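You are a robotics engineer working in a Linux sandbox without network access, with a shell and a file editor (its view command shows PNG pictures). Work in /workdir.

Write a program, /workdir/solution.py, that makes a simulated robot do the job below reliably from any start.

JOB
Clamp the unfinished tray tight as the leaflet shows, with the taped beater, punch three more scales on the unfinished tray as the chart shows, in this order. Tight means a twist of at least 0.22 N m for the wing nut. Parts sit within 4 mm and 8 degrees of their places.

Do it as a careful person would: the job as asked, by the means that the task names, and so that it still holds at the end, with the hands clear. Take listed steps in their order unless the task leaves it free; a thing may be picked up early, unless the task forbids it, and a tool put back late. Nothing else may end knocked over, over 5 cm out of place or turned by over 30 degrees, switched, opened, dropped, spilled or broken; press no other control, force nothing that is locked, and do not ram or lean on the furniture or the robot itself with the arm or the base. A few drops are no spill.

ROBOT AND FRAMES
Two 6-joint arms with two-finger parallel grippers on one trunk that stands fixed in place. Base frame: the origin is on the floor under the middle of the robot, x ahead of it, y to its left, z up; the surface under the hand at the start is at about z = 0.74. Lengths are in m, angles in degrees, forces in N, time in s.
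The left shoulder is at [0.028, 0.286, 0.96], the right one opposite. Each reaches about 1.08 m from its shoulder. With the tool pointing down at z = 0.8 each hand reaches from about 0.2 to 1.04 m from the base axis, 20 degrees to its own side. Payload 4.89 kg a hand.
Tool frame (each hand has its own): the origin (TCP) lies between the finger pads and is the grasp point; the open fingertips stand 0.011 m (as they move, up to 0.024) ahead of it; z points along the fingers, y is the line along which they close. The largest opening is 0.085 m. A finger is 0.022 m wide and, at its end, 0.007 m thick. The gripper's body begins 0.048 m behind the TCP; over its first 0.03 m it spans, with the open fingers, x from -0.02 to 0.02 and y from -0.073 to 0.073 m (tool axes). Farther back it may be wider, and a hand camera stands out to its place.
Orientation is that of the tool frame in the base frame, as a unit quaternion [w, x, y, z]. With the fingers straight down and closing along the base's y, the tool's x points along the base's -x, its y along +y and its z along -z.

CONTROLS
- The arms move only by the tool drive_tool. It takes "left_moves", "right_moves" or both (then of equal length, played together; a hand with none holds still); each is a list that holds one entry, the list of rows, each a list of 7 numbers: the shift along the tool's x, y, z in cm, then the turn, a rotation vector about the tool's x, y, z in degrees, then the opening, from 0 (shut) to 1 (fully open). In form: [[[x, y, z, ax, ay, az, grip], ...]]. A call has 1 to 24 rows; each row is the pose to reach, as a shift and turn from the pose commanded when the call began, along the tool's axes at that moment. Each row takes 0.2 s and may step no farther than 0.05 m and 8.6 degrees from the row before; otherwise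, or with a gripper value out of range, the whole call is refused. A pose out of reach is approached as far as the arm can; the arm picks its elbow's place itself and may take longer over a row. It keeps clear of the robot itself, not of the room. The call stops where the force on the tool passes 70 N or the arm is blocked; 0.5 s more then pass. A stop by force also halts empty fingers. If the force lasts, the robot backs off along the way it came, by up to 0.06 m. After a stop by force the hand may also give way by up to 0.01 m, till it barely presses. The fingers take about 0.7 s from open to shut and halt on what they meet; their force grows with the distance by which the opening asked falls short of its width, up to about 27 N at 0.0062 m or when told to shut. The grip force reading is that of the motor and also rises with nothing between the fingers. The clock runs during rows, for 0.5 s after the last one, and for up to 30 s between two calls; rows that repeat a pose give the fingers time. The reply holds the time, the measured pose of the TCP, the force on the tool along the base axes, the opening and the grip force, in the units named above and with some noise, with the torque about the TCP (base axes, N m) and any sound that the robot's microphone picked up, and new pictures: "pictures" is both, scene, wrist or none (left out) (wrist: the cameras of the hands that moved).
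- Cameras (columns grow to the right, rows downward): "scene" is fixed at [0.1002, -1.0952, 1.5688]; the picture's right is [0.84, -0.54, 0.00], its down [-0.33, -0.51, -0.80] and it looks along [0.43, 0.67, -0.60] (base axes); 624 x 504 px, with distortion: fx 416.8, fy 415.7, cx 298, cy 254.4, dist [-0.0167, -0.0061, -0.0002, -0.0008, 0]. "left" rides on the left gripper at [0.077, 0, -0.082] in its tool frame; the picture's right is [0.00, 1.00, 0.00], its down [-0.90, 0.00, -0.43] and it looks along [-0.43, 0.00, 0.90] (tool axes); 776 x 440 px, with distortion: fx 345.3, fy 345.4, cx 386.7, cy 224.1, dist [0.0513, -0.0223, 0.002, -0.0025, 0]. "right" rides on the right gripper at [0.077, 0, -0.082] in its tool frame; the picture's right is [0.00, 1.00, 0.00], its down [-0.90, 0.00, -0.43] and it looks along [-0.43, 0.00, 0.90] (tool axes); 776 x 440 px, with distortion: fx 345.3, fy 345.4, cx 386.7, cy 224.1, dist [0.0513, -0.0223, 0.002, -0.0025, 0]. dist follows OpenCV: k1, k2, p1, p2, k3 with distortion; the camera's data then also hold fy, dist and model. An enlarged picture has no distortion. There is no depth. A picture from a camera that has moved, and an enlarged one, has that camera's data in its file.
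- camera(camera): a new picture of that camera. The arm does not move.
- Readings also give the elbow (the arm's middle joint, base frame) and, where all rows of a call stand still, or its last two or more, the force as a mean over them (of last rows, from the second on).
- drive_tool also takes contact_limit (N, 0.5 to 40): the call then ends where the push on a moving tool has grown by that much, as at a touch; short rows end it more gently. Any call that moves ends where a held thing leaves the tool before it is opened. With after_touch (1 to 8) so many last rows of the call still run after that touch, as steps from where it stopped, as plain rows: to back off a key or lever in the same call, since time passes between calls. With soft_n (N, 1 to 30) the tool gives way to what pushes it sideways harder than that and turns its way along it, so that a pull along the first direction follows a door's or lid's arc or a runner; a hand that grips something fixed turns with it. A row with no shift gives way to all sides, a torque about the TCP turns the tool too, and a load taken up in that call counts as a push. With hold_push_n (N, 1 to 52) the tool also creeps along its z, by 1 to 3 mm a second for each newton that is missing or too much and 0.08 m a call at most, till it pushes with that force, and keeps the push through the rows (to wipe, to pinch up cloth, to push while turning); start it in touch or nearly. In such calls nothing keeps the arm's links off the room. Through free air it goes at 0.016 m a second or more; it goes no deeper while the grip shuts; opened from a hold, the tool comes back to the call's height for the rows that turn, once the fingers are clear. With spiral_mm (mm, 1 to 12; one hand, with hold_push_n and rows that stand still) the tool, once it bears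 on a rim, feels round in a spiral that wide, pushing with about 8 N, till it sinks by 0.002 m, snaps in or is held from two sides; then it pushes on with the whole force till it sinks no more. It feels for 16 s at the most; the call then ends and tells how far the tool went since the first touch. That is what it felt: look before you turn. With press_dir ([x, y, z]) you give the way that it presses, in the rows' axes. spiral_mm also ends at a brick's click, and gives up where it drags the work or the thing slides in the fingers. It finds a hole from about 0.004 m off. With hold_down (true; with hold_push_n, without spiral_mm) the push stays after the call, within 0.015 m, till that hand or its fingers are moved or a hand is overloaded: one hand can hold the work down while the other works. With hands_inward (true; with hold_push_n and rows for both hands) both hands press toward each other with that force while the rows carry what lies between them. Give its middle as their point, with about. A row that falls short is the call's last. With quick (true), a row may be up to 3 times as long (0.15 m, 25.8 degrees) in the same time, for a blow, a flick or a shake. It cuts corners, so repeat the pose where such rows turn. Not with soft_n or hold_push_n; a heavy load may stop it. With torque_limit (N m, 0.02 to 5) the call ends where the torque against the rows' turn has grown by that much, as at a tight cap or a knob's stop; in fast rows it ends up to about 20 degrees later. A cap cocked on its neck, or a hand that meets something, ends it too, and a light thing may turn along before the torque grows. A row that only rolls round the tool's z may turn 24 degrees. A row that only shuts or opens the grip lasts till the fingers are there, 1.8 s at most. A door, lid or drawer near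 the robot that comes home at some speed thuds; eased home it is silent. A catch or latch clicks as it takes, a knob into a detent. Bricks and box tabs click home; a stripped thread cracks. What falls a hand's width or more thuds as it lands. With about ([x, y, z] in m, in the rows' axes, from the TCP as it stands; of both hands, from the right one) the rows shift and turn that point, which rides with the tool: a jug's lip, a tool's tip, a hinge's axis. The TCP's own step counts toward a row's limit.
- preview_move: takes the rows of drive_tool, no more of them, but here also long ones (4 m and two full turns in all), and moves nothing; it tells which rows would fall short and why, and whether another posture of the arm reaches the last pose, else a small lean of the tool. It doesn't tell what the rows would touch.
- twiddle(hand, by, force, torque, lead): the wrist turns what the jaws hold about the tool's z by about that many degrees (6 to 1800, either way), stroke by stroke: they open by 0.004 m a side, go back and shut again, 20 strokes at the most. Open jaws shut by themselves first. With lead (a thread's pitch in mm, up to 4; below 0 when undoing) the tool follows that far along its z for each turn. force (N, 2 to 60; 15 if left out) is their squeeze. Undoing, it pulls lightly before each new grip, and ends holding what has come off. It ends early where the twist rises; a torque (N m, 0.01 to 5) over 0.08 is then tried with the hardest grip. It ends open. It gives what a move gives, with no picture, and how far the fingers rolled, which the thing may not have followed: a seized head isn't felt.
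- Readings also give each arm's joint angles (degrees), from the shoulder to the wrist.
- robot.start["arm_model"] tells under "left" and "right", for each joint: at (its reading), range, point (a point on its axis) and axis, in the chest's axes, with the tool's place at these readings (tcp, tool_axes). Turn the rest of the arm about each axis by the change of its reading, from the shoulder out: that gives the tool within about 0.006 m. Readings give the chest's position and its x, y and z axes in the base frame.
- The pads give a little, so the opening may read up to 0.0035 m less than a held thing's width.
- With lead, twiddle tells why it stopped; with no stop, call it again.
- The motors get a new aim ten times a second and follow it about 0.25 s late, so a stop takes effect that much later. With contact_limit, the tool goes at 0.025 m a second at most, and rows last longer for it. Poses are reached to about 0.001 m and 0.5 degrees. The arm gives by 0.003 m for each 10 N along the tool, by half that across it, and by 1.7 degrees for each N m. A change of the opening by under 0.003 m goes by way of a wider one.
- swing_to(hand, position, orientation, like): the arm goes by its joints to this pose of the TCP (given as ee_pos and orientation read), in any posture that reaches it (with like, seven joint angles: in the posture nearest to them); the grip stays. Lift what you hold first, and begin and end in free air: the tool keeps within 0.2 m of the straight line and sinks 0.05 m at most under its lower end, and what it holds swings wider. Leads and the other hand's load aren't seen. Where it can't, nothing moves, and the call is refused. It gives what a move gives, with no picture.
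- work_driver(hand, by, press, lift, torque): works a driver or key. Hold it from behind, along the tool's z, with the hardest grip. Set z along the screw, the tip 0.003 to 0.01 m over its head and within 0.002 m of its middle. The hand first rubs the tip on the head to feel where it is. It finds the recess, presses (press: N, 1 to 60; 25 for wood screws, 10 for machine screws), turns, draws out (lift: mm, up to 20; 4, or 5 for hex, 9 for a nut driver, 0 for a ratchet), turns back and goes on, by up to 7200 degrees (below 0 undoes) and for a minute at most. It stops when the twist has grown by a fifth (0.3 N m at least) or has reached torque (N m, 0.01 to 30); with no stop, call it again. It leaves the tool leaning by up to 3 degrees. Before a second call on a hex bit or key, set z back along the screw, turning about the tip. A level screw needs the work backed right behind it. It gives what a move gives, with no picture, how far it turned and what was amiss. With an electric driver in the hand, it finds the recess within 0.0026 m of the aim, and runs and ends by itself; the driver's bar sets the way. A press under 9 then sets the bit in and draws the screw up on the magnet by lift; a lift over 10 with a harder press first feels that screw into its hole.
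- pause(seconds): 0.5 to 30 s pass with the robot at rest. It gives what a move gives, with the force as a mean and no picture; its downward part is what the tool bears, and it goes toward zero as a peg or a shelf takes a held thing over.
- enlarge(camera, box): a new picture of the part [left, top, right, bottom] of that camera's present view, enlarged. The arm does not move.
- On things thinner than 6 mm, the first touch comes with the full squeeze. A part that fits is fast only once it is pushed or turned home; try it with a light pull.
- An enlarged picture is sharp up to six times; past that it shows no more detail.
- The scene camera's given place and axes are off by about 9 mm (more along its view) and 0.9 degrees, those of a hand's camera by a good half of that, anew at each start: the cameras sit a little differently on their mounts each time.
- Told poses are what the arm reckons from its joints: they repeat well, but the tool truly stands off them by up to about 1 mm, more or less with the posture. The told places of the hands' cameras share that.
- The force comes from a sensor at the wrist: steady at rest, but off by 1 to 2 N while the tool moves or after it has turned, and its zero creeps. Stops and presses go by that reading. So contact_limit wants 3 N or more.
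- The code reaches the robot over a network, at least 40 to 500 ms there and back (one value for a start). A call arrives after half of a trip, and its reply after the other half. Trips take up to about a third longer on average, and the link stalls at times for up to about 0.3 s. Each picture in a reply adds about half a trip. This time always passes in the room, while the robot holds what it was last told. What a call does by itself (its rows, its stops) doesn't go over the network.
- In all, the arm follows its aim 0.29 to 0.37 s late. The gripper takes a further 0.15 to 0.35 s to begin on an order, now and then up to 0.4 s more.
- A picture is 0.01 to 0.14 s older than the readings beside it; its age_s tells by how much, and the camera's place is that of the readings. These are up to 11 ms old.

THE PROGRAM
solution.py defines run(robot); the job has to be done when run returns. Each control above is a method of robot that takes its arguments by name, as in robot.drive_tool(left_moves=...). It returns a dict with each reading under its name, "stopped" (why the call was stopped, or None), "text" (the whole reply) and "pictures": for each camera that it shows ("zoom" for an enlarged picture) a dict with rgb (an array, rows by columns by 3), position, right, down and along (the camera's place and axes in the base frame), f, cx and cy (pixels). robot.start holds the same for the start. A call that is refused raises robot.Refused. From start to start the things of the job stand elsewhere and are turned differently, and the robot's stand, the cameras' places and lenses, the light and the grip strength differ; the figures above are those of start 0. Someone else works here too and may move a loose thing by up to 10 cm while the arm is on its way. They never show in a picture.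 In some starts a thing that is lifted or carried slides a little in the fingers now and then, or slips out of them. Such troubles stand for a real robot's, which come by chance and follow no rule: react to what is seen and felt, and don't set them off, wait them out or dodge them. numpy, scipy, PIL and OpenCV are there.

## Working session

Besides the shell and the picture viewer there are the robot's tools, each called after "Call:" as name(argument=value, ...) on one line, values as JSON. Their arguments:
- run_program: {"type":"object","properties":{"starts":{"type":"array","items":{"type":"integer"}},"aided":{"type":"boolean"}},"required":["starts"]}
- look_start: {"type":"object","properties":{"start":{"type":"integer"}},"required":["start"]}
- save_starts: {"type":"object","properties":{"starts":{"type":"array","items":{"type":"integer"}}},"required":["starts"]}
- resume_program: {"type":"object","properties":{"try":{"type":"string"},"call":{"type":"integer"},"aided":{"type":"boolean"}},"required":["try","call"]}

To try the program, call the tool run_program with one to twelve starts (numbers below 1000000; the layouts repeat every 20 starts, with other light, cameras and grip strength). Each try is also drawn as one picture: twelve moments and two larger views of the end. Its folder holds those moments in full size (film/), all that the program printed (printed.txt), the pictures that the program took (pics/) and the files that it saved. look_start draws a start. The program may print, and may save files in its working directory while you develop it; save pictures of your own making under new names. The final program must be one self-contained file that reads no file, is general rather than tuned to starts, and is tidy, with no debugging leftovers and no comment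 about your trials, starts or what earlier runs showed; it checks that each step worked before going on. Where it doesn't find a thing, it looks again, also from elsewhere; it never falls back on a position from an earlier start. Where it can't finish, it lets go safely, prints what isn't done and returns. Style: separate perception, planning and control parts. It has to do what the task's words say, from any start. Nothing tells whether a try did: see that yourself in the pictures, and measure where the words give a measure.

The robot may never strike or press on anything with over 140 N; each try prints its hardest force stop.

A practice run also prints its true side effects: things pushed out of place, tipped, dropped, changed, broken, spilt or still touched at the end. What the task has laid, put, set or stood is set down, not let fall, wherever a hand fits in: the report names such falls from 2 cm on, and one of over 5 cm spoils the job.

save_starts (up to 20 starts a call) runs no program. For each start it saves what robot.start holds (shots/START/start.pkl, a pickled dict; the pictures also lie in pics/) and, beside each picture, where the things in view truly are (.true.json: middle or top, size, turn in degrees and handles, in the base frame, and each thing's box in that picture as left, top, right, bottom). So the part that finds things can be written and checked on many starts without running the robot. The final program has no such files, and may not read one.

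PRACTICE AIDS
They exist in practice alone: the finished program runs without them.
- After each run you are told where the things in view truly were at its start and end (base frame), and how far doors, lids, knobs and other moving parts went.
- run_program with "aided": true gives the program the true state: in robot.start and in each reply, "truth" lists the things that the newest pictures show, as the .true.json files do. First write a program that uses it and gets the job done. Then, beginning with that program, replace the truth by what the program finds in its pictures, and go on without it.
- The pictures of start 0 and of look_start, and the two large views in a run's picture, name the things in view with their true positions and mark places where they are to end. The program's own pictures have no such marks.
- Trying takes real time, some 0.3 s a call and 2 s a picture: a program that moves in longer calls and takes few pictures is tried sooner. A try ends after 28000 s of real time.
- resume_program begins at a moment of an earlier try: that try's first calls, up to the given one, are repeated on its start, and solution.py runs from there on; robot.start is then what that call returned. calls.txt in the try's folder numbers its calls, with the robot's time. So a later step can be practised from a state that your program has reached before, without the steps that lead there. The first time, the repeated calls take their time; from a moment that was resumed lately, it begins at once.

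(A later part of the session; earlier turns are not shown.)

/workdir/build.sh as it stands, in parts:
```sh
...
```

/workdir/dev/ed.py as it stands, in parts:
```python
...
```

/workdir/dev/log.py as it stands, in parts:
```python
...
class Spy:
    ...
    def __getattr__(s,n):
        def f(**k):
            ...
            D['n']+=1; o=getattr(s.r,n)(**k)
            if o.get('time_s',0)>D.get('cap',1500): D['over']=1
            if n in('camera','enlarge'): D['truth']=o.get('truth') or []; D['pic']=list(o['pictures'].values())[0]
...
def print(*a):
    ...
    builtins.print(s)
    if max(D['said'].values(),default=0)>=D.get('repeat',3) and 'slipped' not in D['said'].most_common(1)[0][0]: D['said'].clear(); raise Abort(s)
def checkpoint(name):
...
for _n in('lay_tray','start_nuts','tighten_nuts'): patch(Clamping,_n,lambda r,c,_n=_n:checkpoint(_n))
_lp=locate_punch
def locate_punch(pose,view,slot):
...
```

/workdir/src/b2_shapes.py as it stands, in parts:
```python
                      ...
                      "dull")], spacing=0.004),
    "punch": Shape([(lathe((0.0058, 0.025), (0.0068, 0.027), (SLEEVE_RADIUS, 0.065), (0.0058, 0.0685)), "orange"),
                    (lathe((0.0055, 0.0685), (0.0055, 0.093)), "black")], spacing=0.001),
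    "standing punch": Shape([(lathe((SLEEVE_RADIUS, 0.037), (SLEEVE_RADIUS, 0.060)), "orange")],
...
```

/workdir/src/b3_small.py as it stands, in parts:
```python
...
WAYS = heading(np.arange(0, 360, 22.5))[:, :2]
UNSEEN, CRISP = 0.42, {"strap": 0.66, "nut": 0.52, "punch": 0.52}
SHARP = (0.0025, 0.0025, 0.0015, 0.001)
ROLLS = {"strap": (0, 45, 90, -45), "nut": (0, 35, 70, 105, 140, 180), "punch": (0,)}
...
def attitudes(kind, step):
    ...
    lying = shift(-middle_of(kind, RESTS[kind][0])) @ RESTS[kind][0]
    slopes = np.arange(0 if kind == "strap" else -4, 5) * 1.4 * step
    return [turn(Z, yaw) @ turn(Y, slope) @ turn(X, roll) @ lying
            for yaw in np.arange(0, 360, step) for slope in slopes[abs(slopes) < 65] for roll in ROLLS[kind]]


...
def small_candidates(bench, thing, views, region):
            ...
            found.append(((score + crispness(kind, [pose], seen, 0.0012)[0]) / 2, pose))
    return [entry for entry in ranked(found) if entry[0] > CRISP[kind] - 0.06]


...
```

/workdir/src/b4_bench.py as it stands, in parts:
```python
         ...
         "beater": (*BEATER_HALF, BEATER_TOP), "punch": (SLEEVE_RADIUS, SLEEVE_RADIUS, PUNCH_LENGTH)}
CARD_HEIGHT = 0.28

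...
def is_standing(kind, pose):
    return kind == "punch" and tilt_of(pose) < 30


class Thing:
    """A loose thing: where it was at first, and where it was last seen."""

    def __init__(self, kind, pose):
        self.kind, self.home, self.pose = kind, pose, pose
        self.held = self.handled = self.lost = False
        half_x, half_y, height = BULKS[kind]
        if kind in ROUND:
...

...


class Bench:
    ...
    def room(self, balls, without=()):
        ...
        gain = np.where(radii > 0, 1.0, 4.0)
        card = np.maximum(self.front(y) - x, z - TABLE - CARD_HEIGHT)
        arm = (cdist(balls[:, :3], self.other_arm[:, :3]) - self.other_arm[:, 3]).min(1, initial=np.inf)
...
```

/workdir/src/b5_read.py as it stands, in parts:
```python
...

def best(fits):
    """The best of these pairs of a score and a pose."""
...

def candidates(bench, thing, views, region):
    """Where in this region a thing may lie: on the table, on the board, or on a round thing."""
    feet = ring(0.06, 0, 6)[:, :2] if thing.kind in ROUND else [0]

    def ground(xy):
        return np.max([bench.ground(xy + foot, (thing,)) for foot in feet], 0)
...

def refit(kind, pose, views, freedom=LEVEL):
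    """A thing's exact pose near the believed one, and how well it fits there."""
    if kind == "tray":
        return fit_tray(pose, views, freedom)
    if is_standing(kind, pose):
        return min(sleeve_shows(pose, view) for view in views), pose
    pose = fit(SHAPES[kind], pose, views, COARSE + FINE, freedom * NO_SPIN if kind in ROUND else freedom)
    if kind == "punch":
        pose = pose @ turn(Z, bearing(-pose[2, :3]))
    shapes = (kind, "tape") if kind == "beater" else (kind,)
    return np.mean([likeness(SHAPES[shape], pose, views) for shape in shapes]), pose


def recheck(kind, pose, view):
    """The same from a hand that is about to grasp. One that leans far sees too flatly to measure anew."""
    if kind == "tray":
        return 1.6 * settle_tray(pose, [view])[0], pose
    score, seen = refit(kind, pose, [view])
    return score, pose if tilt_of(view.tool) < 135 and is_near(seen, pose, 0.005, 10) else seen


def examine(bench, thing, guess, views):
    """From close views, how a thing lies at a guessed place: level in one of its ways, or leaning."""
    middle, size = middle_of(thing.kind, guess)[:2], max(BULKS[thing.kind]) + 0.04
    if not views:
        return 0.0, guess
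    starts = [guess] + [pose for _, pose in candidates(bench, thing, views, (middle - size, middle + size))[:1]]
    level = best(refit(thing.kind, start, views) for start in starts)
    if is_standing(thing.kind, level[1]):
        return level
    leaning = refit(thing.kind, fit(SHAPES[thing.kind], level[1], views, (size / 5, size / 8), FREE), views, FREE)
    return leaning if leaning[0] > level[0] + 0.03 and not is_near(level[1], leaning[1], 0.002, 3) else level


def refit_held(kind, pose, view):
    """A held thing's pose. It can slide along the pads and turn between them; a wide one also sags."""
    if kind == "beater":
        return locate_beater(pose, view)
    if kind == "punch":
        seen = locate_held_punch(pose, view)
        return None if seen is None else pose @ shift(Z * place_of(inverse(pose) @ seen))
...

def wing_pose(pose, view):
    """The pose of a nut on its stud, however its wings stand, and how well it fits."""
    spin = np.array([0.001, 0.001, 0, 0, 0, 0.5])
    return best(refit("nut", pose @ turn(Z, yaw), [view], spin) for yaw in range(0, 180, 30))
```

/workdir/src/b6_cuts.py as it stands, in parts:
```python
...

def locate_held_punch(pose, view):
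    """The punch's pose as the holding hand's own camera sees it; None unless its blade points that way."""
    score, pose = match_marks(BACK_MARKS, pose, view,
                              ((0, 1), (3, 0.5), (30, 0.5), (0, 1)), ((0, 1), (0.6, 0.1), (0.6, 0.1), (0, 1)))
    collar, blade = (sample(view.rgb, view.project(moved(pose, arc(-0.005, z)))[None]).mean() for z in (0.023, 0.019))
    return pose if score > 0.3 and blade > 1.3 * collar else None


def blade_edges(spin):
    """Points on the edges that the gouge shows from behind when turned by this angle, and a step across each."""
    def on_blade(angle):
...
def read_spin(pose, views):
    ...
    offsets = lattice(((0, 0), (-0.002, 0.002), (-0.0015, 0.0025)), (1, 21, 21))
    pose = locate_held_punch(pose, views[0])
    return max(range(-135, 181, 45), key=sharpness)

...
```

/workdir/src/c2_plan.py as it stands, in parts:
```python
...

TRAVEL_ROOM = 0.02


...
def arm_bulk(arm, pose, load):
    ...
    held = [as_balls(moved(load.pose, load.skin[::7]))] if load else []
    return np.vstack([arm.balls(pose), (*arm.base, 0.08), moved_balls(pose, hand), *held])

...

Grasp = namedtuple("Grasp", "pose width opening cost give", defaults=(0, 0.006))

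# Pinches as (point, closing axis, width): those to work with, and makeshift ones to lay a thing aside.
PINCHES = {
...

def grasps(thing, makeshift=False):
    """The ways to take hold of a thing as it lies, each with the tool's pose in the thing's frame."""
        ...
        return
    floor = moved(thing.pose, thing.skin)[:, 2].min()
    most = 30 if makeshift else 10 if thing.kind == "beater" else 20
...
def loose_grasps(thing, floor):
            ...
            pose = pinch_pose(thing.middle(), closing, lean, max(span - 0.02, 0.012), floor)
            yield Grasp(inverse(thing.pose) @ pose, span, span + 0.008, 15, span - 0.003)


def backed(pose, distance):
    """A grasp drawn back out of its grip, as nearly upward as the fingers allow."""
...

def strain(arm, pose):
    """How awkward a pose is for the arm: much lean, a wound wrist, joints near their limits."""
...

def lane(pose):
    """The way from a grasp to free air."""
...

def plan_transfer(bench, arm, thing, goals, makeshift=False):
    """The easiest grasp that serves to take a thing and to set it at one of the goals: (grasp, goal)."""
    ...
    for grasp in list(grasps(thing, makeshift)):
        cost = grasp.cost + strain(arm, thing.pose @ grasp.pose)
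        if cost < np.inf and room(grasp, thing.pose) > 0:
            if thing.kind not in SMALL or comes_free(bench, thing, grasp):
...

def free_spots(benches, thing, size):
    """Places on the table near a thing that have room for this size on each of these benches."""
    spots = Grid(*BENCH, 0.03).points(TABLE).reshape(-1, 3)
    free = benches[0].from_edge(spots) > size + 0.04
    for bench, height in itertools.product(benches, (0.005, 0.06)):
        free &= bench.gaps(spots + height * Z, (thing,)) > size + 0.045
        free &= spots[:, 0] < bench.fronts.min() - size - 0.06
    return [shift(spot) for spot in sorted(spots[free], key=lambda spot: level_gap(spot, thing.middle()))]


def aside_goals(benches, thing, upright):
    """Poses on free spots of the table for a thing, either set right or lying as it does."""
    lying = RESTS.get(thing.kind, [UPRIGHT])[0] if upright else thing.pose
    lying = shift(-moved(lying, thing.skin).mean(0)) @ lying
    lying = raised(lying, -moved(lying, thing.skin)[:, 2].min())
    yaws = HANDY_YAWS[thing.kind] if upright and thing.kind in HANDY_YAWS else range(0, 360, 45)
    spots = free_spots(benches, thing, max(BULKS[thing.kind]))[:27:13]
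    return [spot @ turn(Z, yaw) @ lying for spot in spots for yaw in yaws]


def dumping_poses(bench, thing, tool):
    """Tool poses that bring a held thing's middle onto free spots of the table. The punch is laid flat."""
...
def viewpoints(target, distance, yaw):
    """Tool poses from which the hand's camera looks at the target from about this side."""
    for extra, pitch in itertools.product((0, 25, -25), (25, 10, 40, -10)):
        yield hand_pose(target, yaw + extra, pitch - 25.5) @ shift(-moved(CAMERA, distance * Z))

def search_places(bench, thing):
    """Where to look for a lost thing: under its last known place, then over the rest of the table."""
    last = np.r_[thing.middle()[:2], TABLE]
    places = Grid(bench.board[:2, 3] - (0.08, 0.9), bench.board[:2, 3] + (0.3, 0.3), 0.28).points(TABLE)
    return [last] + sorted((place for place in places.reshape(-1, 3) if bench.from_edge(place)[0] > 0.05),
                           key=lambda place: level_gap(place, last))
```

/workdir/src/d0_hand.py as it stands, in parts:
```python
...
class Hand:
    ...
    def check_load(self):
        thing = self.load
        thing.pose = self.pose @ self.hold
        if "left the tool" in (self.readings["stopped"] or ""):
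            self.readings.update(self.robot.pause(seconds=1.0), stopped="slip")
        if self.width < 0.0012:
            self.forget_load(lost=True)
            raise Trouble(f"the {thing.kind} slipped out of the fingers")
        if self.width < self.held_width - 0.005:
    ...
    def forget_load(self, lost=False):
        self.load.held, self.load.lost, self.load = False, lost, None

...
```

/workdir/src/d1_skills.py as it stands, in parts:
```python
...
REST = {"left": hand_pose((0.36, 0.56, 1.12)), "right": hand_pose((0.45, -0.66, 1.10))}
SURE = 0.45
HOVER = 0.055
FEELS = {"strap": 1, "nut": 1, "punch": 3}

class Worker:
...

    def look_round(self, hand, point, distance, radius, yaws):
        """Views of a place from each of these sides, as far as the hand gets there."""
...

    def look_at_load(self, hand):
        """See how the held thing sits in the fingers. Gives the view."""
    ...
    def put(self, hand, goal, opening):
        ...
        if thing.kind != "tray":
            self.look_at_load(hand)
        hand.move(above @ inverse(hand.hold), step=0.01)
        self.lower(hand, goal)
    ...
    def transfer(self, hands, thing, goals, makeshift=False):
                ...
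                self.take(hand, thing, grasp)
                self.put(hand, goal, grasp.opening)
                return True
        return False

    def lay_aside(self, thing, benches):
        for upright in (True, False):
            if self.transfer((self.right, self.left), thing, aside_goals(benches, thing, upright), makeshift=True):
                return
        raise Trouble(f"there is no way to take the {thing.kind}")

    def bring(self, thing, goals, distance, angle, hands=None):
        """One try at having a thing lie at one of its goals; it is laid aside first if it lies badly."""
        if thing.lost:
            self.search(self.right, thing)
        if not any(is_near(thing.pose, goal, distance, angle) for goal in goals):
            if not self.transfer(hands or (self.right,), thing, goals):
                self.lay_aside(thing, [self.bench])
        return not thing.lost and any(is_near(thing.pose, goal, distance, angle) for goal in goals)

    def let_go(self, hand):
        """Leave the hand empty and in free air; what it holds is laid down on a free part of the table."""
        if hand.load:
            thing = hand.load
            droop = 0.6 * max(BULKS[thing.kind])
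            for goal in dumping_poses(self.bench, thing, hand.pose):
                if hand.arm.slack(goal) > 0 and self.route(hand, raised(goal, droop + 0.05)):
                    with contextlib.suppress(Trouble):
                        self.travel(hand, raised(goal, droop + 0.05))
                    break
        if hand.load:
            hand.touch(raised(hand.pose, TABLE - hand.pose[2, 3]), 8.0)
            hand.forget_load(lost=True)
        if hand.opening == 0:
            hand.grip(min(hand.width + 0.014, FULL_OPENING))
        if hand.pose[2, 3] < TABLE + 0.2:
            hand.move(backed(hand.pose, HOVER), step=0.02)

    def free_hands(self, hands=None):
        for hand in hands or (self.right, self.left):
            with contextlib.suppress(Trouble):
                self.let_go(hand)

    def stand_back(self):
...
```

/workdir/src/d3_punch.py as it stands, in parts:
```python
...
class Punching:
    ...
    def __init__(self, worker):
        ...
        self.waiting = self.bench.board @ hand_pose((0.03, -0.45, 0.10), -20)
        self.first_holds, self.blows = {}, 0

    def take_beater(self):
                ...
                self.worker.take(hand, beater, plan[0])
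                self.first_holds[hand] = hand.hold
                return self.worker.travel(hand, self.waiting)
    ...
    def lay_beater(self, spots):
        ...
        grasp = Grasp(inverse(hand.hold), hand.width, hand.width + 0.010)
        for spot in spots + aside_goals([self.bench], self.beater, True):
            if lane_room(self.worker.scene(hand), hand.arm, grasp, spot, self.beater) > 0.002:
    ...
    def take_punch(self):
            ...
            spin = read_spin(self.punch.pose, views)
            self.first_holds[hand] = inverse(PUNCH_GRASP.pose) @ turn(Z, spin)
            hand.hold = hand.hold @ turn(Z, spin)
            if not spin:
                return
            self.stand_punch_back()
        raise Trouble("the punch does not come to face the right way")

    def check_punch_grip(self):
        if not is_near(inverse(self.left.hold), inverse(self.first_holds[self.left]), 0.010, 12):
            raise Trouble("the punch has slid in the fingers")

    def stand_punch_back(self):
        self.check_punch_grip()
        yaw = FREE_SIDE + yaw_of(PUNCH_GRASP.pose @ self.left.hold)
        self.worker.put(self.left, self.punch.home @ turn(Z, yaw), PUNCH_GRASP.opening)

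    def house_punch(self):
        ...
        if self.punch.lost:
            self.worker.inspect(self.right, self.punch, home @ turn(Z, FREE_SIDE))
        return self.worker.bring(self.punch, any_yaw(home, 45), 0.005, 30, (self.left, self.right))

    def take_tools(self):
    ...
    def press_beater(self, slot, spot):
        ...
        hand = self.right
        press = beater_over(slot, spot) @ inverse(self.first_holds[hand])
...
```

```bash
cd /workdir/dev; python - <<'E'
from ed import *
sub('b2','(0.0058, 0.025), (0.0068, 0.027), (SLEEVE','(0.006, 0.027), (0.0068, 0.029), (SLEEVE')
sub('b2','(0.0055, 0.093)), "black"','(0.0055, 0.0935)), "black"')
sub('b3_small','UNSEEN, CRISP = 0.42, {"strap": 0.66, "nut": 0.52, "punch": 0.52}\n','SURE = {"strap": 0.66, "nut": 0.52, "punch": 0.52, "pad": 0.45, "tray": 0.45, "beater": 0.45}\nUNSEEN = 0.42\n')
sub('b3_small','CRISP[kind] - 0.06','SURE[kind] - 0.06')
sub('b3_small','np.arange(0 if kind == "strap" else -4, 5) * 1.4 * step','np.arange(0 if kind == "strap" else -5, 6) * 1.4 * step')
sub('b3_small','abs(slopes) < 65','abs(slopes) < 75')
sub('b4','tilt_of(pose) < 30','tilt_of(pose) < 18')
sub('b4','card = np.maximum(self.front(y) - x, z - TABLE - CARD_HEIGHT)','slope = LEAFLET_SLOPE * (abs(y - self.board[1, 3]) < 0.3)\n        card = np.maximum(self.front(y) + slope * (z - TABLE) - x, z - TABLE - CARD_HEIGHT)')
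sub('b4','CARD_HEIGHT = 0.28','CARD_HEIGHT, LEAFLET_SLOPE = 0.28, 0.35')
# reading
between('b5','def best(fits)','def candidates','')
sub('b5','''    """Where in this region a thing may lie: on the table, on the board, or on a round thing."""
''','''    """Where in this region a thing may lie: on the table, on the board, or on a round thing."""
    if thing.kind in SMALL:
        return small_candidates(bench, thing, views, region)
''')
between('b5','def refit(','def wing_pose','''def refit(kind, pose, views, freedom=LEVEL):
    """A thing's exact pose near the believed one, and how well it fits there."""
    if kind == "tray":
        return fit_tray(pose, views, freedom)
    if is_standing(kind, pose):
        return min(sleeve_shows(pose, view) for view in views), pose
    pose = fit(SHAPES[kind], pose, views, COARSE + FINE, freedom * NO_SPIN if kind in ROUND else freedom)
    shapes = (kind, "tape") if kind == "beater" else (kind,)
    return np.mean([likeness(SHAPES[shape], pose, views) for shape in shapes]), pose


def recheck(bench, thing, view):
    """The same from a hand close over it. One that leans far sees too flatly to measure anew."""
    kind, pose = thing.kind, thing.pose
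    if kind == "tray":
        return 1.6 * settle_tray(pose, [view])[0], pose
    if lies_loose(kind, pose):
        views = masked_views(bench, thing, [view], bench.over_tray(thing.middle()))
        poses = [fit(SHAPES[kind], pose, views, reaches) for reaches in (SHARP, COARSE + FINE)]
        score, seen = ranked(zip(np.add(crispness(kind, poses, views), (0.08, 0.04)), poses))[0]
    else:
        score, seen = refit(kind, pose, [view])
    return score, pose if tilt_of(view.pose) < 125 and is_near(seen, pose, 0.005, 10) else seen


def examine(bench, thing, guess, views):
    """From close views, how a thing lies at a guessed place: level in one of its ways, or leaning."""
    kind, middle, size = thing.kind, middle_of(thing.kind, guess), max(BULKS[thing.kind]) + 0.04
    if not views:
        return 0.0, guess
    if is_standing(kind, guess):
        return refit(kind, guess, views)
    if kind in SMALL:
        return locate_small(bench, thing, middle, views)
    starts = [guess] + [pose for _, pose in candidates(bench, thing, views, (middle - size, middle + size))[:1]]
    level = ranked(refit(kind, start, views) for start in starts)[0]
    leaning = refit(kind, fit(SHAPES[kind], level[1], views, (size / 5, size / 8), FREE), views, FREE)
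    rise = middle_of(kind, leaning[1])[2] - middle_of(kind, level[1])[2]
    return leaning if leaning[0] > level[0] + 0.03 and abs(rise) > (0.002 if kind in ROUND else 0.005) else level


def refit_held(kind, pose, view):
    """A held thing's pose. It can slide along the pads and turn between them; a wide one also sags."""
    if kind == "beater":
        return locate_beater(pose, view)
    if kind == "punch":
        score, seen = locate_held_punch(pose, view)
        return pose @ shift(Z * place_of(inverse(pose) @ seen)) if score > 0.3 else None
    shape = SHAPES[kind]
    sag = np.array([0, 0, 0, 0.05 * (kind == "pad"), 0, 0])
    poses = [fit(shape, pose, [view], FINE, np.array([0.001, 0.001, 0, 0, 0, 0])),
             fit(shape, pose, [view], COARSE + FINE, BETWEEN_PADS + sag, view.tool)]
    kept, slid = crispness(kind, poses, [view]) if kind in SMALL else [likeness(shape, one, [view]) for one in poses]
    return poses[slid > kept + 0.05]


''')
sub('b5','return best(refit("nut", pose @ turn(Z, yaw), [view], spin) for yaw in range(0, 180, 30))','return ranked(refit("nut", pose @ turn(Z, yaw), [view], spin) for yaw in range(0, 180, 30))[0]')
sub('b4','''class Thing:''','''def lies_loose(kind, pose):
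    return kind in SMALL and not is_standing(kind, pose)


class Thing:''')
sub('b4','''        self.held = self.handled = self.lost = False
''','''        self.held = self.handled = self.lost = self.fallen = False
        self.failed_grasps = []
''')
between('b6','def locate_held_punch','def blade_edges','''def locate_held_punch(pose, view):
    """The same for the view of the hand that holds it. A camera beyond its head cannot tell."""
    eye = place_of(inverse(pose) @ view.pose)
    if eye[2] > PUNCH_LENGTH + 0.03:
        return 0.0, pose
    return match_marks(BACK_MARKS, pose @ turn(Z, 45 * round(bearing(-eye) / 45)), view,
                       ((0, 1), (3, 0.5), (30, 0.5), (0, 1)), ((0, 1), (0.6, 0.1), (0.6, 0.1), (0, 1)))


''')
sub('b6','pose = locate_held_punch(pose, views[0])\n','pose = locate_held_punch(pose, views[0])[1]\n')
# planning
sub('c2','return np.vstack([arm.balls(pose), (*arm.base, 0.08),','return np.vstack([arm.balls(pose) + [0, 0, 0, 0.03], (*arm.base, 0.11),')
between('c2','def backed(','def strain','''def backed(pose, distance, straight=False):
    """A grasp drawn back out of its grip: along the fingers, or as nearly upward as they allow."""
    closing = pose[:3, 1]
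    return shift(distance * (-pose[:3, 2] if straight else unit(Z - closing * closing[2]))) @ pose


''')
between('c2','def lane(pose)','def plan_transfer','''def lane(pose, straight):
    """The way from a grasp to free air."""
    poses = [backed(pose, distance, straight) for distance in (0, 0.015, 0.03, HOVER)]
    return poses + [raised(poses[-1], 0.025), raised(poses[-1], 0.05)]


def lane_room(bench, arm, grasp, place, thing):
    """The least room round the open hand on its lane, with the thing where it lies or at a goal."""
    least, balls = np.inf, hand_balls(grasp.opening)
    for pose in lane(place @ grasp.pose, place is thing.pose and lies_loose(thing.kind, place)):
        least = min(least, room_at(bench, arm, pose, balls, (thing,)))
        if least < 0:
            break
    return least


def comes_free(bench, thing, grasp):
    """Whether a small part that is drawn out along the lane gets past all that is beside and over it."""
    skin = moved_balls(inverse(grasp.pose), as_balls(thing.skin))
    rooms = [bench.room(moved_balls(pose, skin), (thing,)) for pose in lane(thing.pose @ grasp.pose, True)]
    return min(rooms[1:3]) > min(rooms[0], -0.003) and min(rooms[3:]) > 0.001


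''')
sub('c2','TRAVEL_ROOM = 0.02\n','TRAVEL_ROOM, HOVER = 0.02, 0.055\n')
sub('c2','''        cost = grasp.cost + strain(arm, thing.pose @ grasp.pose)
''','''        failures = sum(is_near(thing.pose @ grasp.pose, failed, 0.03, 25) for failed in thing.failed_grasps)
        cost = grasp.cost + strain(arm, thing.pose @ grasp.pose) + (4 * failures if failures < 2 else np.inf)
''')
sub('c2','span + 0.008, 15, span - 0.003)','span + 0.008, LOOSE, span - 0.003)')
sub('c2','defaults=(0, 0.006))\n','defaults=(0, 0.006))\nLOOSE = 15\n')
between('c2','def free_spots','def dumping_poses','''def free_spots(benches, thing, size):
    """Places on the table with room for this size on each of these benches, the near and wide ones first."""
    spots = Grid(*BENCH, 0.03).points(TABLE).reshape(-1, 3)
    rooms = [benches[0].from_edge(spots), benches[0].fronts.min() - 0.015 - spots[:, 0]]
    rooms += [bench.gaps(spots + height * Z, (thing,)) for bench in benches for height in (0.005, 0.07)]
    room = np.min(rooms, 0) - size
    costs = np.linalg.norm(spots - thing.middle(), axis=1) - 4 * np.minimum(room, 0.09)
    return [shift(spots[k]) for k in np.argsort(costs) if room[k] > 0.04]


def aside_goals(benches, thing, lying=UPRIGHT):
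    """Poses on free spots of the table for a thing that is to lie in this way."""
    handy = lying is RESTS.get(thing.kind, [UPRIGHT])[0] and thing.kind in HANDY_YAWS
    lying = shift(-moved(lying, thing.skin).mean(0)) @ lying
    lying = raised(lying, -lowest(thing, lying))
    spots = free_spots(benches, thing, np.ptp(thing.skin, axis=0).max() / 2)[:40:13]
    return [spot @ turn(Z, yaw) @ lying
            for spot in spots for yaw in (HANDY_YAWS[thing.kind] if handy else range(0, 360, 45))]


''')
sub('c2','''def grasps(thing''','''def lowest(thing, pose):
    corners = np.vstack([corners for corners, _ in SHAPES["nut"].solids]) if thing.kind == "nut" else thing.skin
    return moved(pose, corners)[:, 2].min()


def grasps(thing''')
sub('c2','floor = moved(thing.pose, thing.skin)[:, 2].min()','floor = lowest(thing, thing.pose)')
sub('c2','(25, 10, 40, -10)):','(25, 10, 40, -10, 52)):')
between('c2','def search_places',None,'''def search_places(bench, thing):
    """Where to look for a lost thing, and how far round: its last place, under the tray's rim, the whole table."""
    last, tray = thing.middle(), bench.one("tray")
    spots = Grid(bench.board[:2, 3] - (0.08, 0.9), bench.board[:2, 3] + (0.3, 0.3), 0.28).xy.reshape(-1, 2)
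    places = [(np.r_[spot, bench.ground(spot) + 0.03], 0.21) for spot in (last[:2], *spots[bench.from_edge(spots) > 0.05])]
    if thing.kind in SMALL:
        places += [(np.r_[spot, bench.ground(spot, (tray,)) + 0.01], 0.11)
                   for spot in (place_of(tray.pose) + ring(0.14, 0, 6))[:, :2]]
    return sorted(places, key=lambda place: level_gap(place[0], last))


''')
# control
sub('d0','''        thing = self.load
        thing.pose = self.pose @ self.hold
''','''        thing, before = self.load, self.load.middle()
        thing.pose = self.pose @ self.hold
''')
sub('d0','''        if self.width < 0.0012:
''','''        if self.width < 0.0012:
            thing.pose = shift(np.clip((before - thing.middle()) / 2, -0.06, 0.06)) @ thing.pose
''')
sub('d0','''        self.load.held, self.load.lost, self.load = False, lost, None''','''        self.load.lost = self.load.fallen = lost
        self.load.held, self.load = False, None''')
sub('d1','SURE = 0.45\nHOVER = 0.055\n','')
between('d1','    def look_round','    def look_at_load','''    def look_round(self, hand, point, distance, radius, count):
        """Views of a place from so many sides, as far as the hand gets there and nothing is in the way."""
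        if hand.load:
            raise Trouble(f"the {hand.side} hand is not empty")
        views, balls = [], hand_balls(FULL_OPENING)
        hand.opening = FULL_OPENING
        for yaw in (-70, 10, 90, 160, -140):
            for pose in viewpoints(point, distance, yaw) if len(views) < count else ():
                if (self.bench.sees(place_of(pose @ CAMERA), point)
                        and room_at(self.bench, hand.arm, pose, balls, sink=0.015) > TRAVEL_ROOM
                        and self.route(hand, pose)):
                    self.travel(hand, pose)
                    views.append(hand.view(point, radius))
                    break
        return views

    def inspect(self, hand, thing, guess):
        """Look closely whether a thing lies about here, and take in its exact pose if so."""
        size, count = max(BULKS[thing.kind]), 3 if lies_loose(thing.kind, guess) else 2
        views = self.look_round(hand, middle_of(thing.kind, guess), 0.24 + size, size + 0.025, count)
        score, pose = examine(self.bench, thing, guess, views)
        thing.lost = score < SURE[thing.kind]
        if not thing.lost:
            thing.pose = pose

    def search(self, hand, thing):
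        """Find a thing that is not where it was: near that place first, then all over the table."""
        tried = []
        for place, reach in search_places(self.bench, thing):
            views = self.look_round(hand, place, 0.2 + reach, 1.2 * reach, 3)
            for _, pose in candidates(self.bench, thing, views, (place - reach, place + reach))[:3] if views else ():
                if not any(is_near(pose, other, 0.015, 180) for other in tried):
                    tried.append(pose)
                    self.inspect(hand, thing, pose)
                if not thing.lost:
                    return
        raise Trouble(f"the {thing.kind} is nowhere to be seen")

    def confirm(self, hand, thing):
        """Look from where the hand is that a thing lies as believed, and take in its exact pose."""
        view = hand.view(thing.middle(), max(BULKS[thing.kind]) + 0.025)
        score, pose = recheck(self.bench, thing, view)
        if score < SURE[thing.kind]:
            thing.lost = True
            raise Trouble(f"the {thing.kind} is no longer where it was")
        thing.pose = pose

    def seize(self, hand, thing, grasp):
        """Go to a thing, see that it is still there, and shut the fingers on it."""
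        if hand.load:
            raise Trouble(f"the {hand.side} hand is not empty")
        planned, straight = thing.pose @ grasp.pose, lies_loose(thing.kind, thing.pose)
        thing.failed_grasps.append(planned)
        hand.opening = max(grasp.opening, 0.05) if thing.kind == "strap" and not grasp.cost else grasp.opening
        self.travel(hand, backed(planned, HOVER, straight))
        if grasp.cost < LOOSE:
            self.confirm(hand, thing)
        goal = thing.pose @ grasp.pose
        if not is_near(planned, goal, 0.014 if thing.kind == "beater" else 0.006, 10):
            thing.failed_grasps.clear()
            raise Trouble(f"the {thing.kind} lies otherwise than planned for")
        hand.opening = grasp.opening
        hand.move(backed(goal, 0.025, straight), step=0.02)
        if hand.touch(goal, 8.0, 0.004) and not is_near(hand.pose, goal, 0.003, 5):
            thing.lost = True
            raise Trouble(f"the fingers met something on their way to the {thing.kind}")
        hand.grip(0)
        if not max(0.0012, grasp.width - grasp.give) < hand.width < grasp.width + 0.005:
            thing.lost = True
            hand.grip(grasp.opening)
            raise Trouble(f"the fingers did not close on the {thing.kind} as they should")
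        thing.failed_grasps.clear()
        hand.take_load(thing, inverse(hand.pose) @ thing.pose)

    def take(self, hand, thing, grasp):
        self.seize(hand, thing, grasp)
        if lies_loose(thing.kind, thing.pose) and tilt_of(hand.pose) < 175:
            hand.move(backed(hand.pose, HOVER, straight=True), step=0.02)

''')
sub('b5','''    feet = ring(0.06, 0, 6)[:, :2] if thing.kind in ROUND else [0]
''','''    feet = ring(0.06, 0, 6)[:, :2] if thing.kind in ROUND else [0]
    region = region[0] - max(BULKS[thing.kind]), region[1] + max(BULKS[thing.kind])
''')
sub('b5','(middle - size, middle + size)','(middle - 0.04, middle + 0.04)')
sub('d1','''            self.look_at_load(hand)
        hand.move(above''','''            with contextlib.suppress(Trouble):
                self.look_at_load(hand)
        hand.move(above''')
sub('d1','''                self.put(hand, goal, grasp.opening)
''','''                if grasp.cost < LOOSE:
                    self.put(hand, goal, grasp.opening)
                else:
                    self.let_go(hand)
''')
between('d1','    def lay_aside','    def free_hands','''    def lay_aside(self, thing, benches):
        """Move a thing to a free spot: set right if it can be, else turned halfway or left as it lies."""
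        rests = RESTS.get(thing.kind, [UPRIGHT])
        for lying in (*rests[:2 if tilt_of(thing.pose) > 120 else 1], thing.pose):
            if self.transfer((self.right, self.left), thing, aside_goals(benches, thing, lying), makeshift=True):
                return
        raise Trouble(f"there is no way to take the {thing.kind}")

    def bring(self, thing, goals, distance, angle, hands=None):
        """One try at setting a thing down at one of its goals; it is laid aside first if it lies badly."""
        def is_there():
            return not thing.lost and not thing.fallen and any(is_near(thing.pose, goal, distance, angle) for goal in goals)

        if thing.lost:
            self.search(self.right, thing)
        if not is_there() and not self.transfer(hands or (self.right,), thing, goals):
            self.lay_aside(thing, [self.bench])
        return is_there()

    def let_go(self, hand):
        """Leave the hand empty and in free air; what it holds is laid down on a free part of the table."""
        if hand.load:
            thing = hand.load
            goals = (raised(goal, 0.6 * max(BULKS[thing.kind]) + 0.05) for goal in dumping_poses(self.bench, thing, hand.pose))
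            for goal in itertools.islice((goal for goal in goals if hand.load and self.route(hand, goal)), 3):
                with contextlib.suppress(Trouble):
                    self.travel(hand, goal)
                    break
        if hand.load:
            hand.held_width = 0
            hand.touch(raised(hand.pose, TABLE - hand.pose[2, 3]), 8.0)
            hand.forget_load(lost=True)
        if hand.opening == 0:
            hand.grip(min(hand.width + 0.014, FULL_OPENING))
        if hand.pose[2, 3] < TABLE + 0.2:
            hand.move(backed(hand.pose, HOVER, straight=True), step=0.02)

''')
# punching
sub('d3','self.first_holds, self.blows = {}, 0','self.level_hold, self.blows = None, 0')
sub('d3','self.first_holds[hand] = hand.hold','self.level_hold = hand.hold')
sub('d3','inverse(self.first_holds[hand])','inverse(self.level_hold)',2)
sub('d3','aside_goals([self.bench], self.beater, True)','aside_goals([self.bench], self.beater)')
between('d3','            self.first_holds[hand] = inverse(PUNCH','        yaw = FREE_SIDE + yaw_of','''            hand.hold = hand.hold @ turn(Z, spin)
            if self.holds_punch_well():
                return
            self.stand_punch_back()
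        raise Trouble("the punch does not come to face the right way")

    def holds_punch_well(self):
        return is_near(inverse(self.left.hold), PUNCH_GRASP.pose, 0.010, 12)

    def check_punch_grip(self):
        if not self.holds_punch_well():
            raise Trouble("the punch has slid in the fingers")

    def stand_punch_back(self):
''')
sub('d3','''            self.worker.inspect(self.right, self.punch, home @ turn(Z, FREE_SIDE))
''','''            self.worker.inspect(self.right, self.punch, home @ turn(Z, FREE_SIDE))
            self.punch.fallen = False
''')
import re
s=open('log.py').read()
s=s.replace("D.get('cap',1500)","D.get('cap',2600)").replace("D.get('repeat',3)","D.get('repeat',4)")
s=s.replace("_lp=locate_punch","""_cand=candidates
def candidates(b,t,v,r):
    F=_cand(b,t,v,r)
    if t.kind in SMALL: log(' cands',D['n'],*[f'{s:.2f}{ps(p)}' for s,p in F[:3]]); checkpoint('search%d'%D['n'])
    return F
_lp=locate_punch""")
open('log.py','w').write(s)
E
cd ..; ./build.sh; cat dev/t17.py
cat > dev/t26.py <<'E'
from lib import *
import re
def one(s):
    V=runviews(45,s); out=[]
    st=pickle.load(open(f'/workdir/runs/045_start{s}/states.pkl','rb')); b=mkbench(list(st.values())[0]['bench'])
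    for l in open(f'/workdir/runs/045_start{s}/log.txt'):
        m=re.search(r' (confirm|load) (\d+) (strap|nut|punch) (.*)',l)
        if not m or int(m[2]) not in V: continue
        v=V[int(m[2])]; b.things=[Thing(*t) for t in v.things]; th=min(b.all(m[3]),key=lambda t:np.linalg.norm(t.middle()-place_of(v.tool)))
        if not lies_loose(th.kind,th.pose) or (m[1]=='load' and th.kind=='punch'): continue
        try: t=vtruth(v,m[3],th.middle())
        except ValueError: t=dict(centre=np.zeros(3))
        e0=np.linalg.norm(th.middle()-t['centre'])*1000
        sc,p=recheck(b,th,v) if m[1]=='confirm' else (0,refit_held(th.kind,th.pose,v))
        e=np.linalg.norm(Thing(th.kind,p).middle()-t['centre'])*1000; o=re.search(r'err\[(.*?)\]',l); eo=np.linalg.norm([float(x) for x in o[1].split()]) if o else -1
        out.append((m[1],th.kind,th.pose[2,3]>.81,s,int(m[2]),sc,e0,eo,e))
    return out
import multiprocessing as mp
with mp.Pool(2) as P: R=sum(P.map(one,[40,41,42,43,44,45,46,47,49,50,52,53],1),[])
for key in sorted({r[:3] for r in R}):
    A=np.array([r[3:] for r in R if r[:3]==key]); ok=A[:,3]<8
    print(key,len(A),'score',np.percentile(A[ok,2],[0,10,50]).round(2),'old',np.percentile(A[ok,4],[50,90,100]).round(1),'new',np.percentile(A[ok,5],[50,90,100]).round(1))
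    for a in A[~ok|(A[:,5]>3)]: print('    ',a.round(2))
E
cd dev; export OMP_NUM_THREADS=1; python t26.py
```

```text
2553 solution.py
from lib import *
rng=np.random.default_rng(int(sys.argv[1]))
for s in map(int,sys.argv[2:]):
    b=state_bench(44,s); L,R=arms(s); th=b.one('punch'); home=th.home
    sc={L:b.with_arm(arm_bulk(R,REST['right'],None)),R:b.with_arm(arm_bulk(L,REST['left'],None))}
    # dumping
    for nm,p in(('block',raised(home,.02)@turn(Z,FREE_SIDE)),('tray',b.one('tray').pose@slot_pose(2,-8))):
        th.pose=p; th.held=True; tool=p@PUNCH_GRASP.pose; r=None; t0=time.time()
        for g in dumping_poses(b,th,tool):
            if L.slack(g)>0 and plan_route(sc[L],L,tool,raised(g,.108),loaded_balls(th,inverse(PUNCH_GRASP.pose),.012),place_of(inverse(PUNCH_GRASP.pose))): r=g; break
        print(s,'dump',nm,None if r is None else (r-b.board)[:2,3].round(2),f'{time.time()-t0:.0f}s',end='; '); th.held=False
    print()
    n=0
    while n<int(os.environ.get("N",10)):
        c=(home if n%2 else b.one('tray').pose@slot_pose(2,-8))[:2,3]+rng.normal(0,.07,2); th.held=True
        z=float(b.ground(c[None])[0]); p=shift(c,z)@turn(Z,rng.uniform(0,360))@shift(-.048,0,0)@RESTS['punch'][0]
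        ok=b.gaps(moved(p,lattice(((0,0),(0,0),(0,.096)),(1,1,9)))).min()>.005; th.held=False
        if not ok: continue
        n+=1; th.pose=p; o=[]; t0=time.time()
        for step in range(3):
            r=next((a for a in(L,R) if plan_transfer(sc[a],a,th,any_yaw(home,45))),None)
            if r: o.append('HOME '+'LR'[r is R]); break
            r=next(((a,pl) for up in(True,False) for a in(R,L) for pl in [plan_transfer(sc[a],a,th,aside_goals([b],th,up),True)] if pl),None)
            if not r: o.append('STUCK'); break
            th.pose=r[1][1]; o.append('aside '+'LR'[r[0] is R]+f'{r[1][0].cost}')
        if len(o)>2 or 'HOME' not in o[-1] or time.time()-t0>12: print('  ',(c-b.board[:2,3]).round(3),round(z,3),round(bearing(p[:3,2])),*o,f'{time.time()-t0:.0f}s')
        else: print('  ok',*o,end='')
    print()
('confirm', 'nut', np.False_) 32 score [0.85 0.95 0.96] old [0.6 1.  1.4] new [0.6 1.1 1.3]
('confirm', 'nut', np.True_) 18 score [0.83 0.83 0.91] old [0.9 1.  1.1] new [0.8 1.  1.1]
('confirm', 'punch', np.False_) 10 score [0.81 0.82 0.87] old [2.8 3.5 3.6] new [3.4 3.8 4.3]
     [ 46.   573.     0.83   1.77   2.41   3.07]
     [ 46.   626.     0.85   3.21   2.97   3.55]
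     [ 46.   653.     0.89   3.17   3.17   4.26]
     [ 46.   677.     0.95   3.33   3.37   3.44]
     [ 47.   388.     0.93   2.56   2.59   3.44]
     [ 47.   554.     0.86   1.41   3.63   3.28]
     [  53.    552.      0.78 1045.46   -1.   1048.09]
     [  53.    589.      0.77 1041.33   -1.   1043.66]
('confirm', 'strap', np.False_) 60 score [1.   1.   1.01] old [0.5 0.9 1.5] new [0.5 0.9 1.6]
     [  46.     97.      1.02 1038.18   -1.   1038.81]
     [ 46.   132.     1.02 992.7   -1.   992.27]
     [  46.    146.      1.02 1038.81   -1.   1038.75]
('confirm', 'strap', np.True_) 51 score [0.52 0.73 0.76] old [3.4 5.7 6.4] new [1.2 1.5 8.7]
     [ 46.   143.     0.75 931.65  -1.   931.48]
     [ 50.   149.     0.54   4.82   4.66   7.64]
     [ 50.   162.     0.52   5.94   6.38   6.4 ]
     [ 50.   175.     0.54   6.24   5.89   8.73]
('load', 'nut', np.False_) 6 score [0. 0. 0.] old [1.1 2.2 3.1] new [1.  2.2 3.2]
     [49.   70.    0.    2.8   3.14  3.16]
('load', 'nut', np.True_) 18 score [0. 0. 0.] old [0.6 1.1 1.1] new [0.6 1.1 1.2]
('load', 'strap', np.False_) 17 score [0. 0. 0.] old [1.1 1.7 2.3] new [1.  1.7 2.2]
('load', 'strap', np.True_) 36 score [0. 0. 0.] old [0.9 1.8 3.5] new [0.9 1.7 2. ]
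     [ 46.   138.     0.   978.94  -1.   979.27]
```

```bash
cd /workdir/dev; grep -B7 -A2 "confirm 149" ../runs/045_start50/log.txt | cut -c1-170; cat > t25.py <<'E'
from lib import *
ims=[]
for s,N,kind in[(50,(149,162,175),'strap'),(46,(626,653,677),'punch'),(47,(388,554),'punch')]:
    V=runviews(45,s); st=pickle.load(open(f'/workdir/runs/045_start{s}/states.pkl','rb')); b=mkbench(list(st.values())[0]['bench'])
    for n in N:
        v=V[n]; b.things=[Thing(*t) for t in v.things]; th=min(b.all(kind),key=lambda t:np.linalg.norm(t.middle()-place_of(v.tool))); t=vtruth(v,kind,th.middle())
        sc,p=recheck(b,th,v); print(n,((Thing(kind,p).middle()-t['centre'])@p[:3,:3]*1000).round(1),t)
        ims.append(crop(v,th.middle(),.055,draw(v,SHAPES[kind],p,r=1)))
mont(ims,4)
E
export OMP_NUM_THREADS=1; python t25.py
```

```text
 315.7   touch False left [-0.4 -0.2  0.4] F [0.  0.4 0.3]
 317.3 take 139 strap (454.4,-54.2,853.9 y-89.8 t179.7) w 0.0239 cost 0 
 320.4  load 142 strap slid [-2.6  0.1  0. ] 0.0 err[ 0.7 -1.2  1.1] yaw0.1 tilt 0.0/0
 322.2    call 144 ['contact_limit'] stopped in row 20 (right hand): the force on the tool changed by as much as was asked; the commanded pose now  
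 326.7   touch True left [-0.1  0.   8.1] F [ 0.  -0.6  0.9]
 329.8  confirm 147 strap 0.69 (454.6,-54.7,827.0 y90.1 t0.0) err[ 0.6 -4.7  1. ] yaw0.1 tilt 0.0/0 
 329.8 put 147 (455.2,-50.7,827.0 y90.0 t0.0) 
 332.2  confirm 149 strap 0.66 (454.7,-54.5,827.0 y90.1 t0.0) err[ 0.7 -4.5  1. ] yaw0.1 tilt 0.0/0 
 336.6   touch False left [-0.3  0.5  0.6] F [-0.3 -0.5  0.3]
 338.5 take 152 strap (455.2,-54.7,854.2 y-89.8 t179.7) w 0.0239 cost 0 
149 [-7.5 -0.7  1. ] {'name': 'clamp strap', 'centre': [0.454, -0.05, 0.832], 'size': [0.066, 0.024, 0.012], 'yaw': 90.0, 'tilt': 0, 'foot_top_z': [0.826, 0.838]}
162 [-6.3 -0.1  1. ] {'name': 'clamp strap', 'centre': [0.455, -0.052, 0.832], 'size': [0.066, 0.024, 0.012], 'yaw': 90.0, 'tilt': 0, 'foot_top_z': [0.826, 0.838]}
175 [-8.7 -0.4  1. ] {'name': 'clamp strap', 'centre': [0.455, -0.052, 0.832], 'size': [0.066, 0.024, 0.012], 'yaw': 90.0, 'tilt': 0, 'foot_top_z': [0.826, 0.838]}
626 [-2.4 -1.4 -2.2] {'name': 'orange punch', 'centre': [0.306, -0.412, 0.746], 'size': [0.013, 0.013, 0.096], 'yaw': -174.0, 'tilt': 90, 'foot_top_z': [0.74, 0.753]}
653 [-2.  -0.8 -3.7] {'name': 'orange punch', 'centre': [0.485, -0.472, 0.746], 'size': [0.013, 0.013, 0.096], 'yaw': 104.0, 'tilt': 90, 'foot_top_z': [0.74, 0.753]}
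677 [-2.6 -1.1 -2. ] {'name': 'orange punch', 'centre': [0.451, -0.51, 0.746], 'size': [0.013, 0.013, 0.096], 'yaw': 111.0, 'tilt': 90, 'foot_top_z': [0.74, 0.753]}
388 [ 0.4  0.6 -3.4] {'name': 'orange punch', 'centre': [0.445, -0.095, 0.802], 'size': [0.013, 0.013, 0.096], 'yaw': 75.0, 'tilt': 90, 'foot_top_z': [0.795, 0.808]}
554 [ 0.4 -0.9 -3.1] {'name': 'orange punch', 'centre': [0.477, -0.035, 0.802], 'size': [0.013, 0.013, 0.096], 'yaw': 79.0, 'tilt': 90, 'foot_top_z': [0.795, 0.808]}
```

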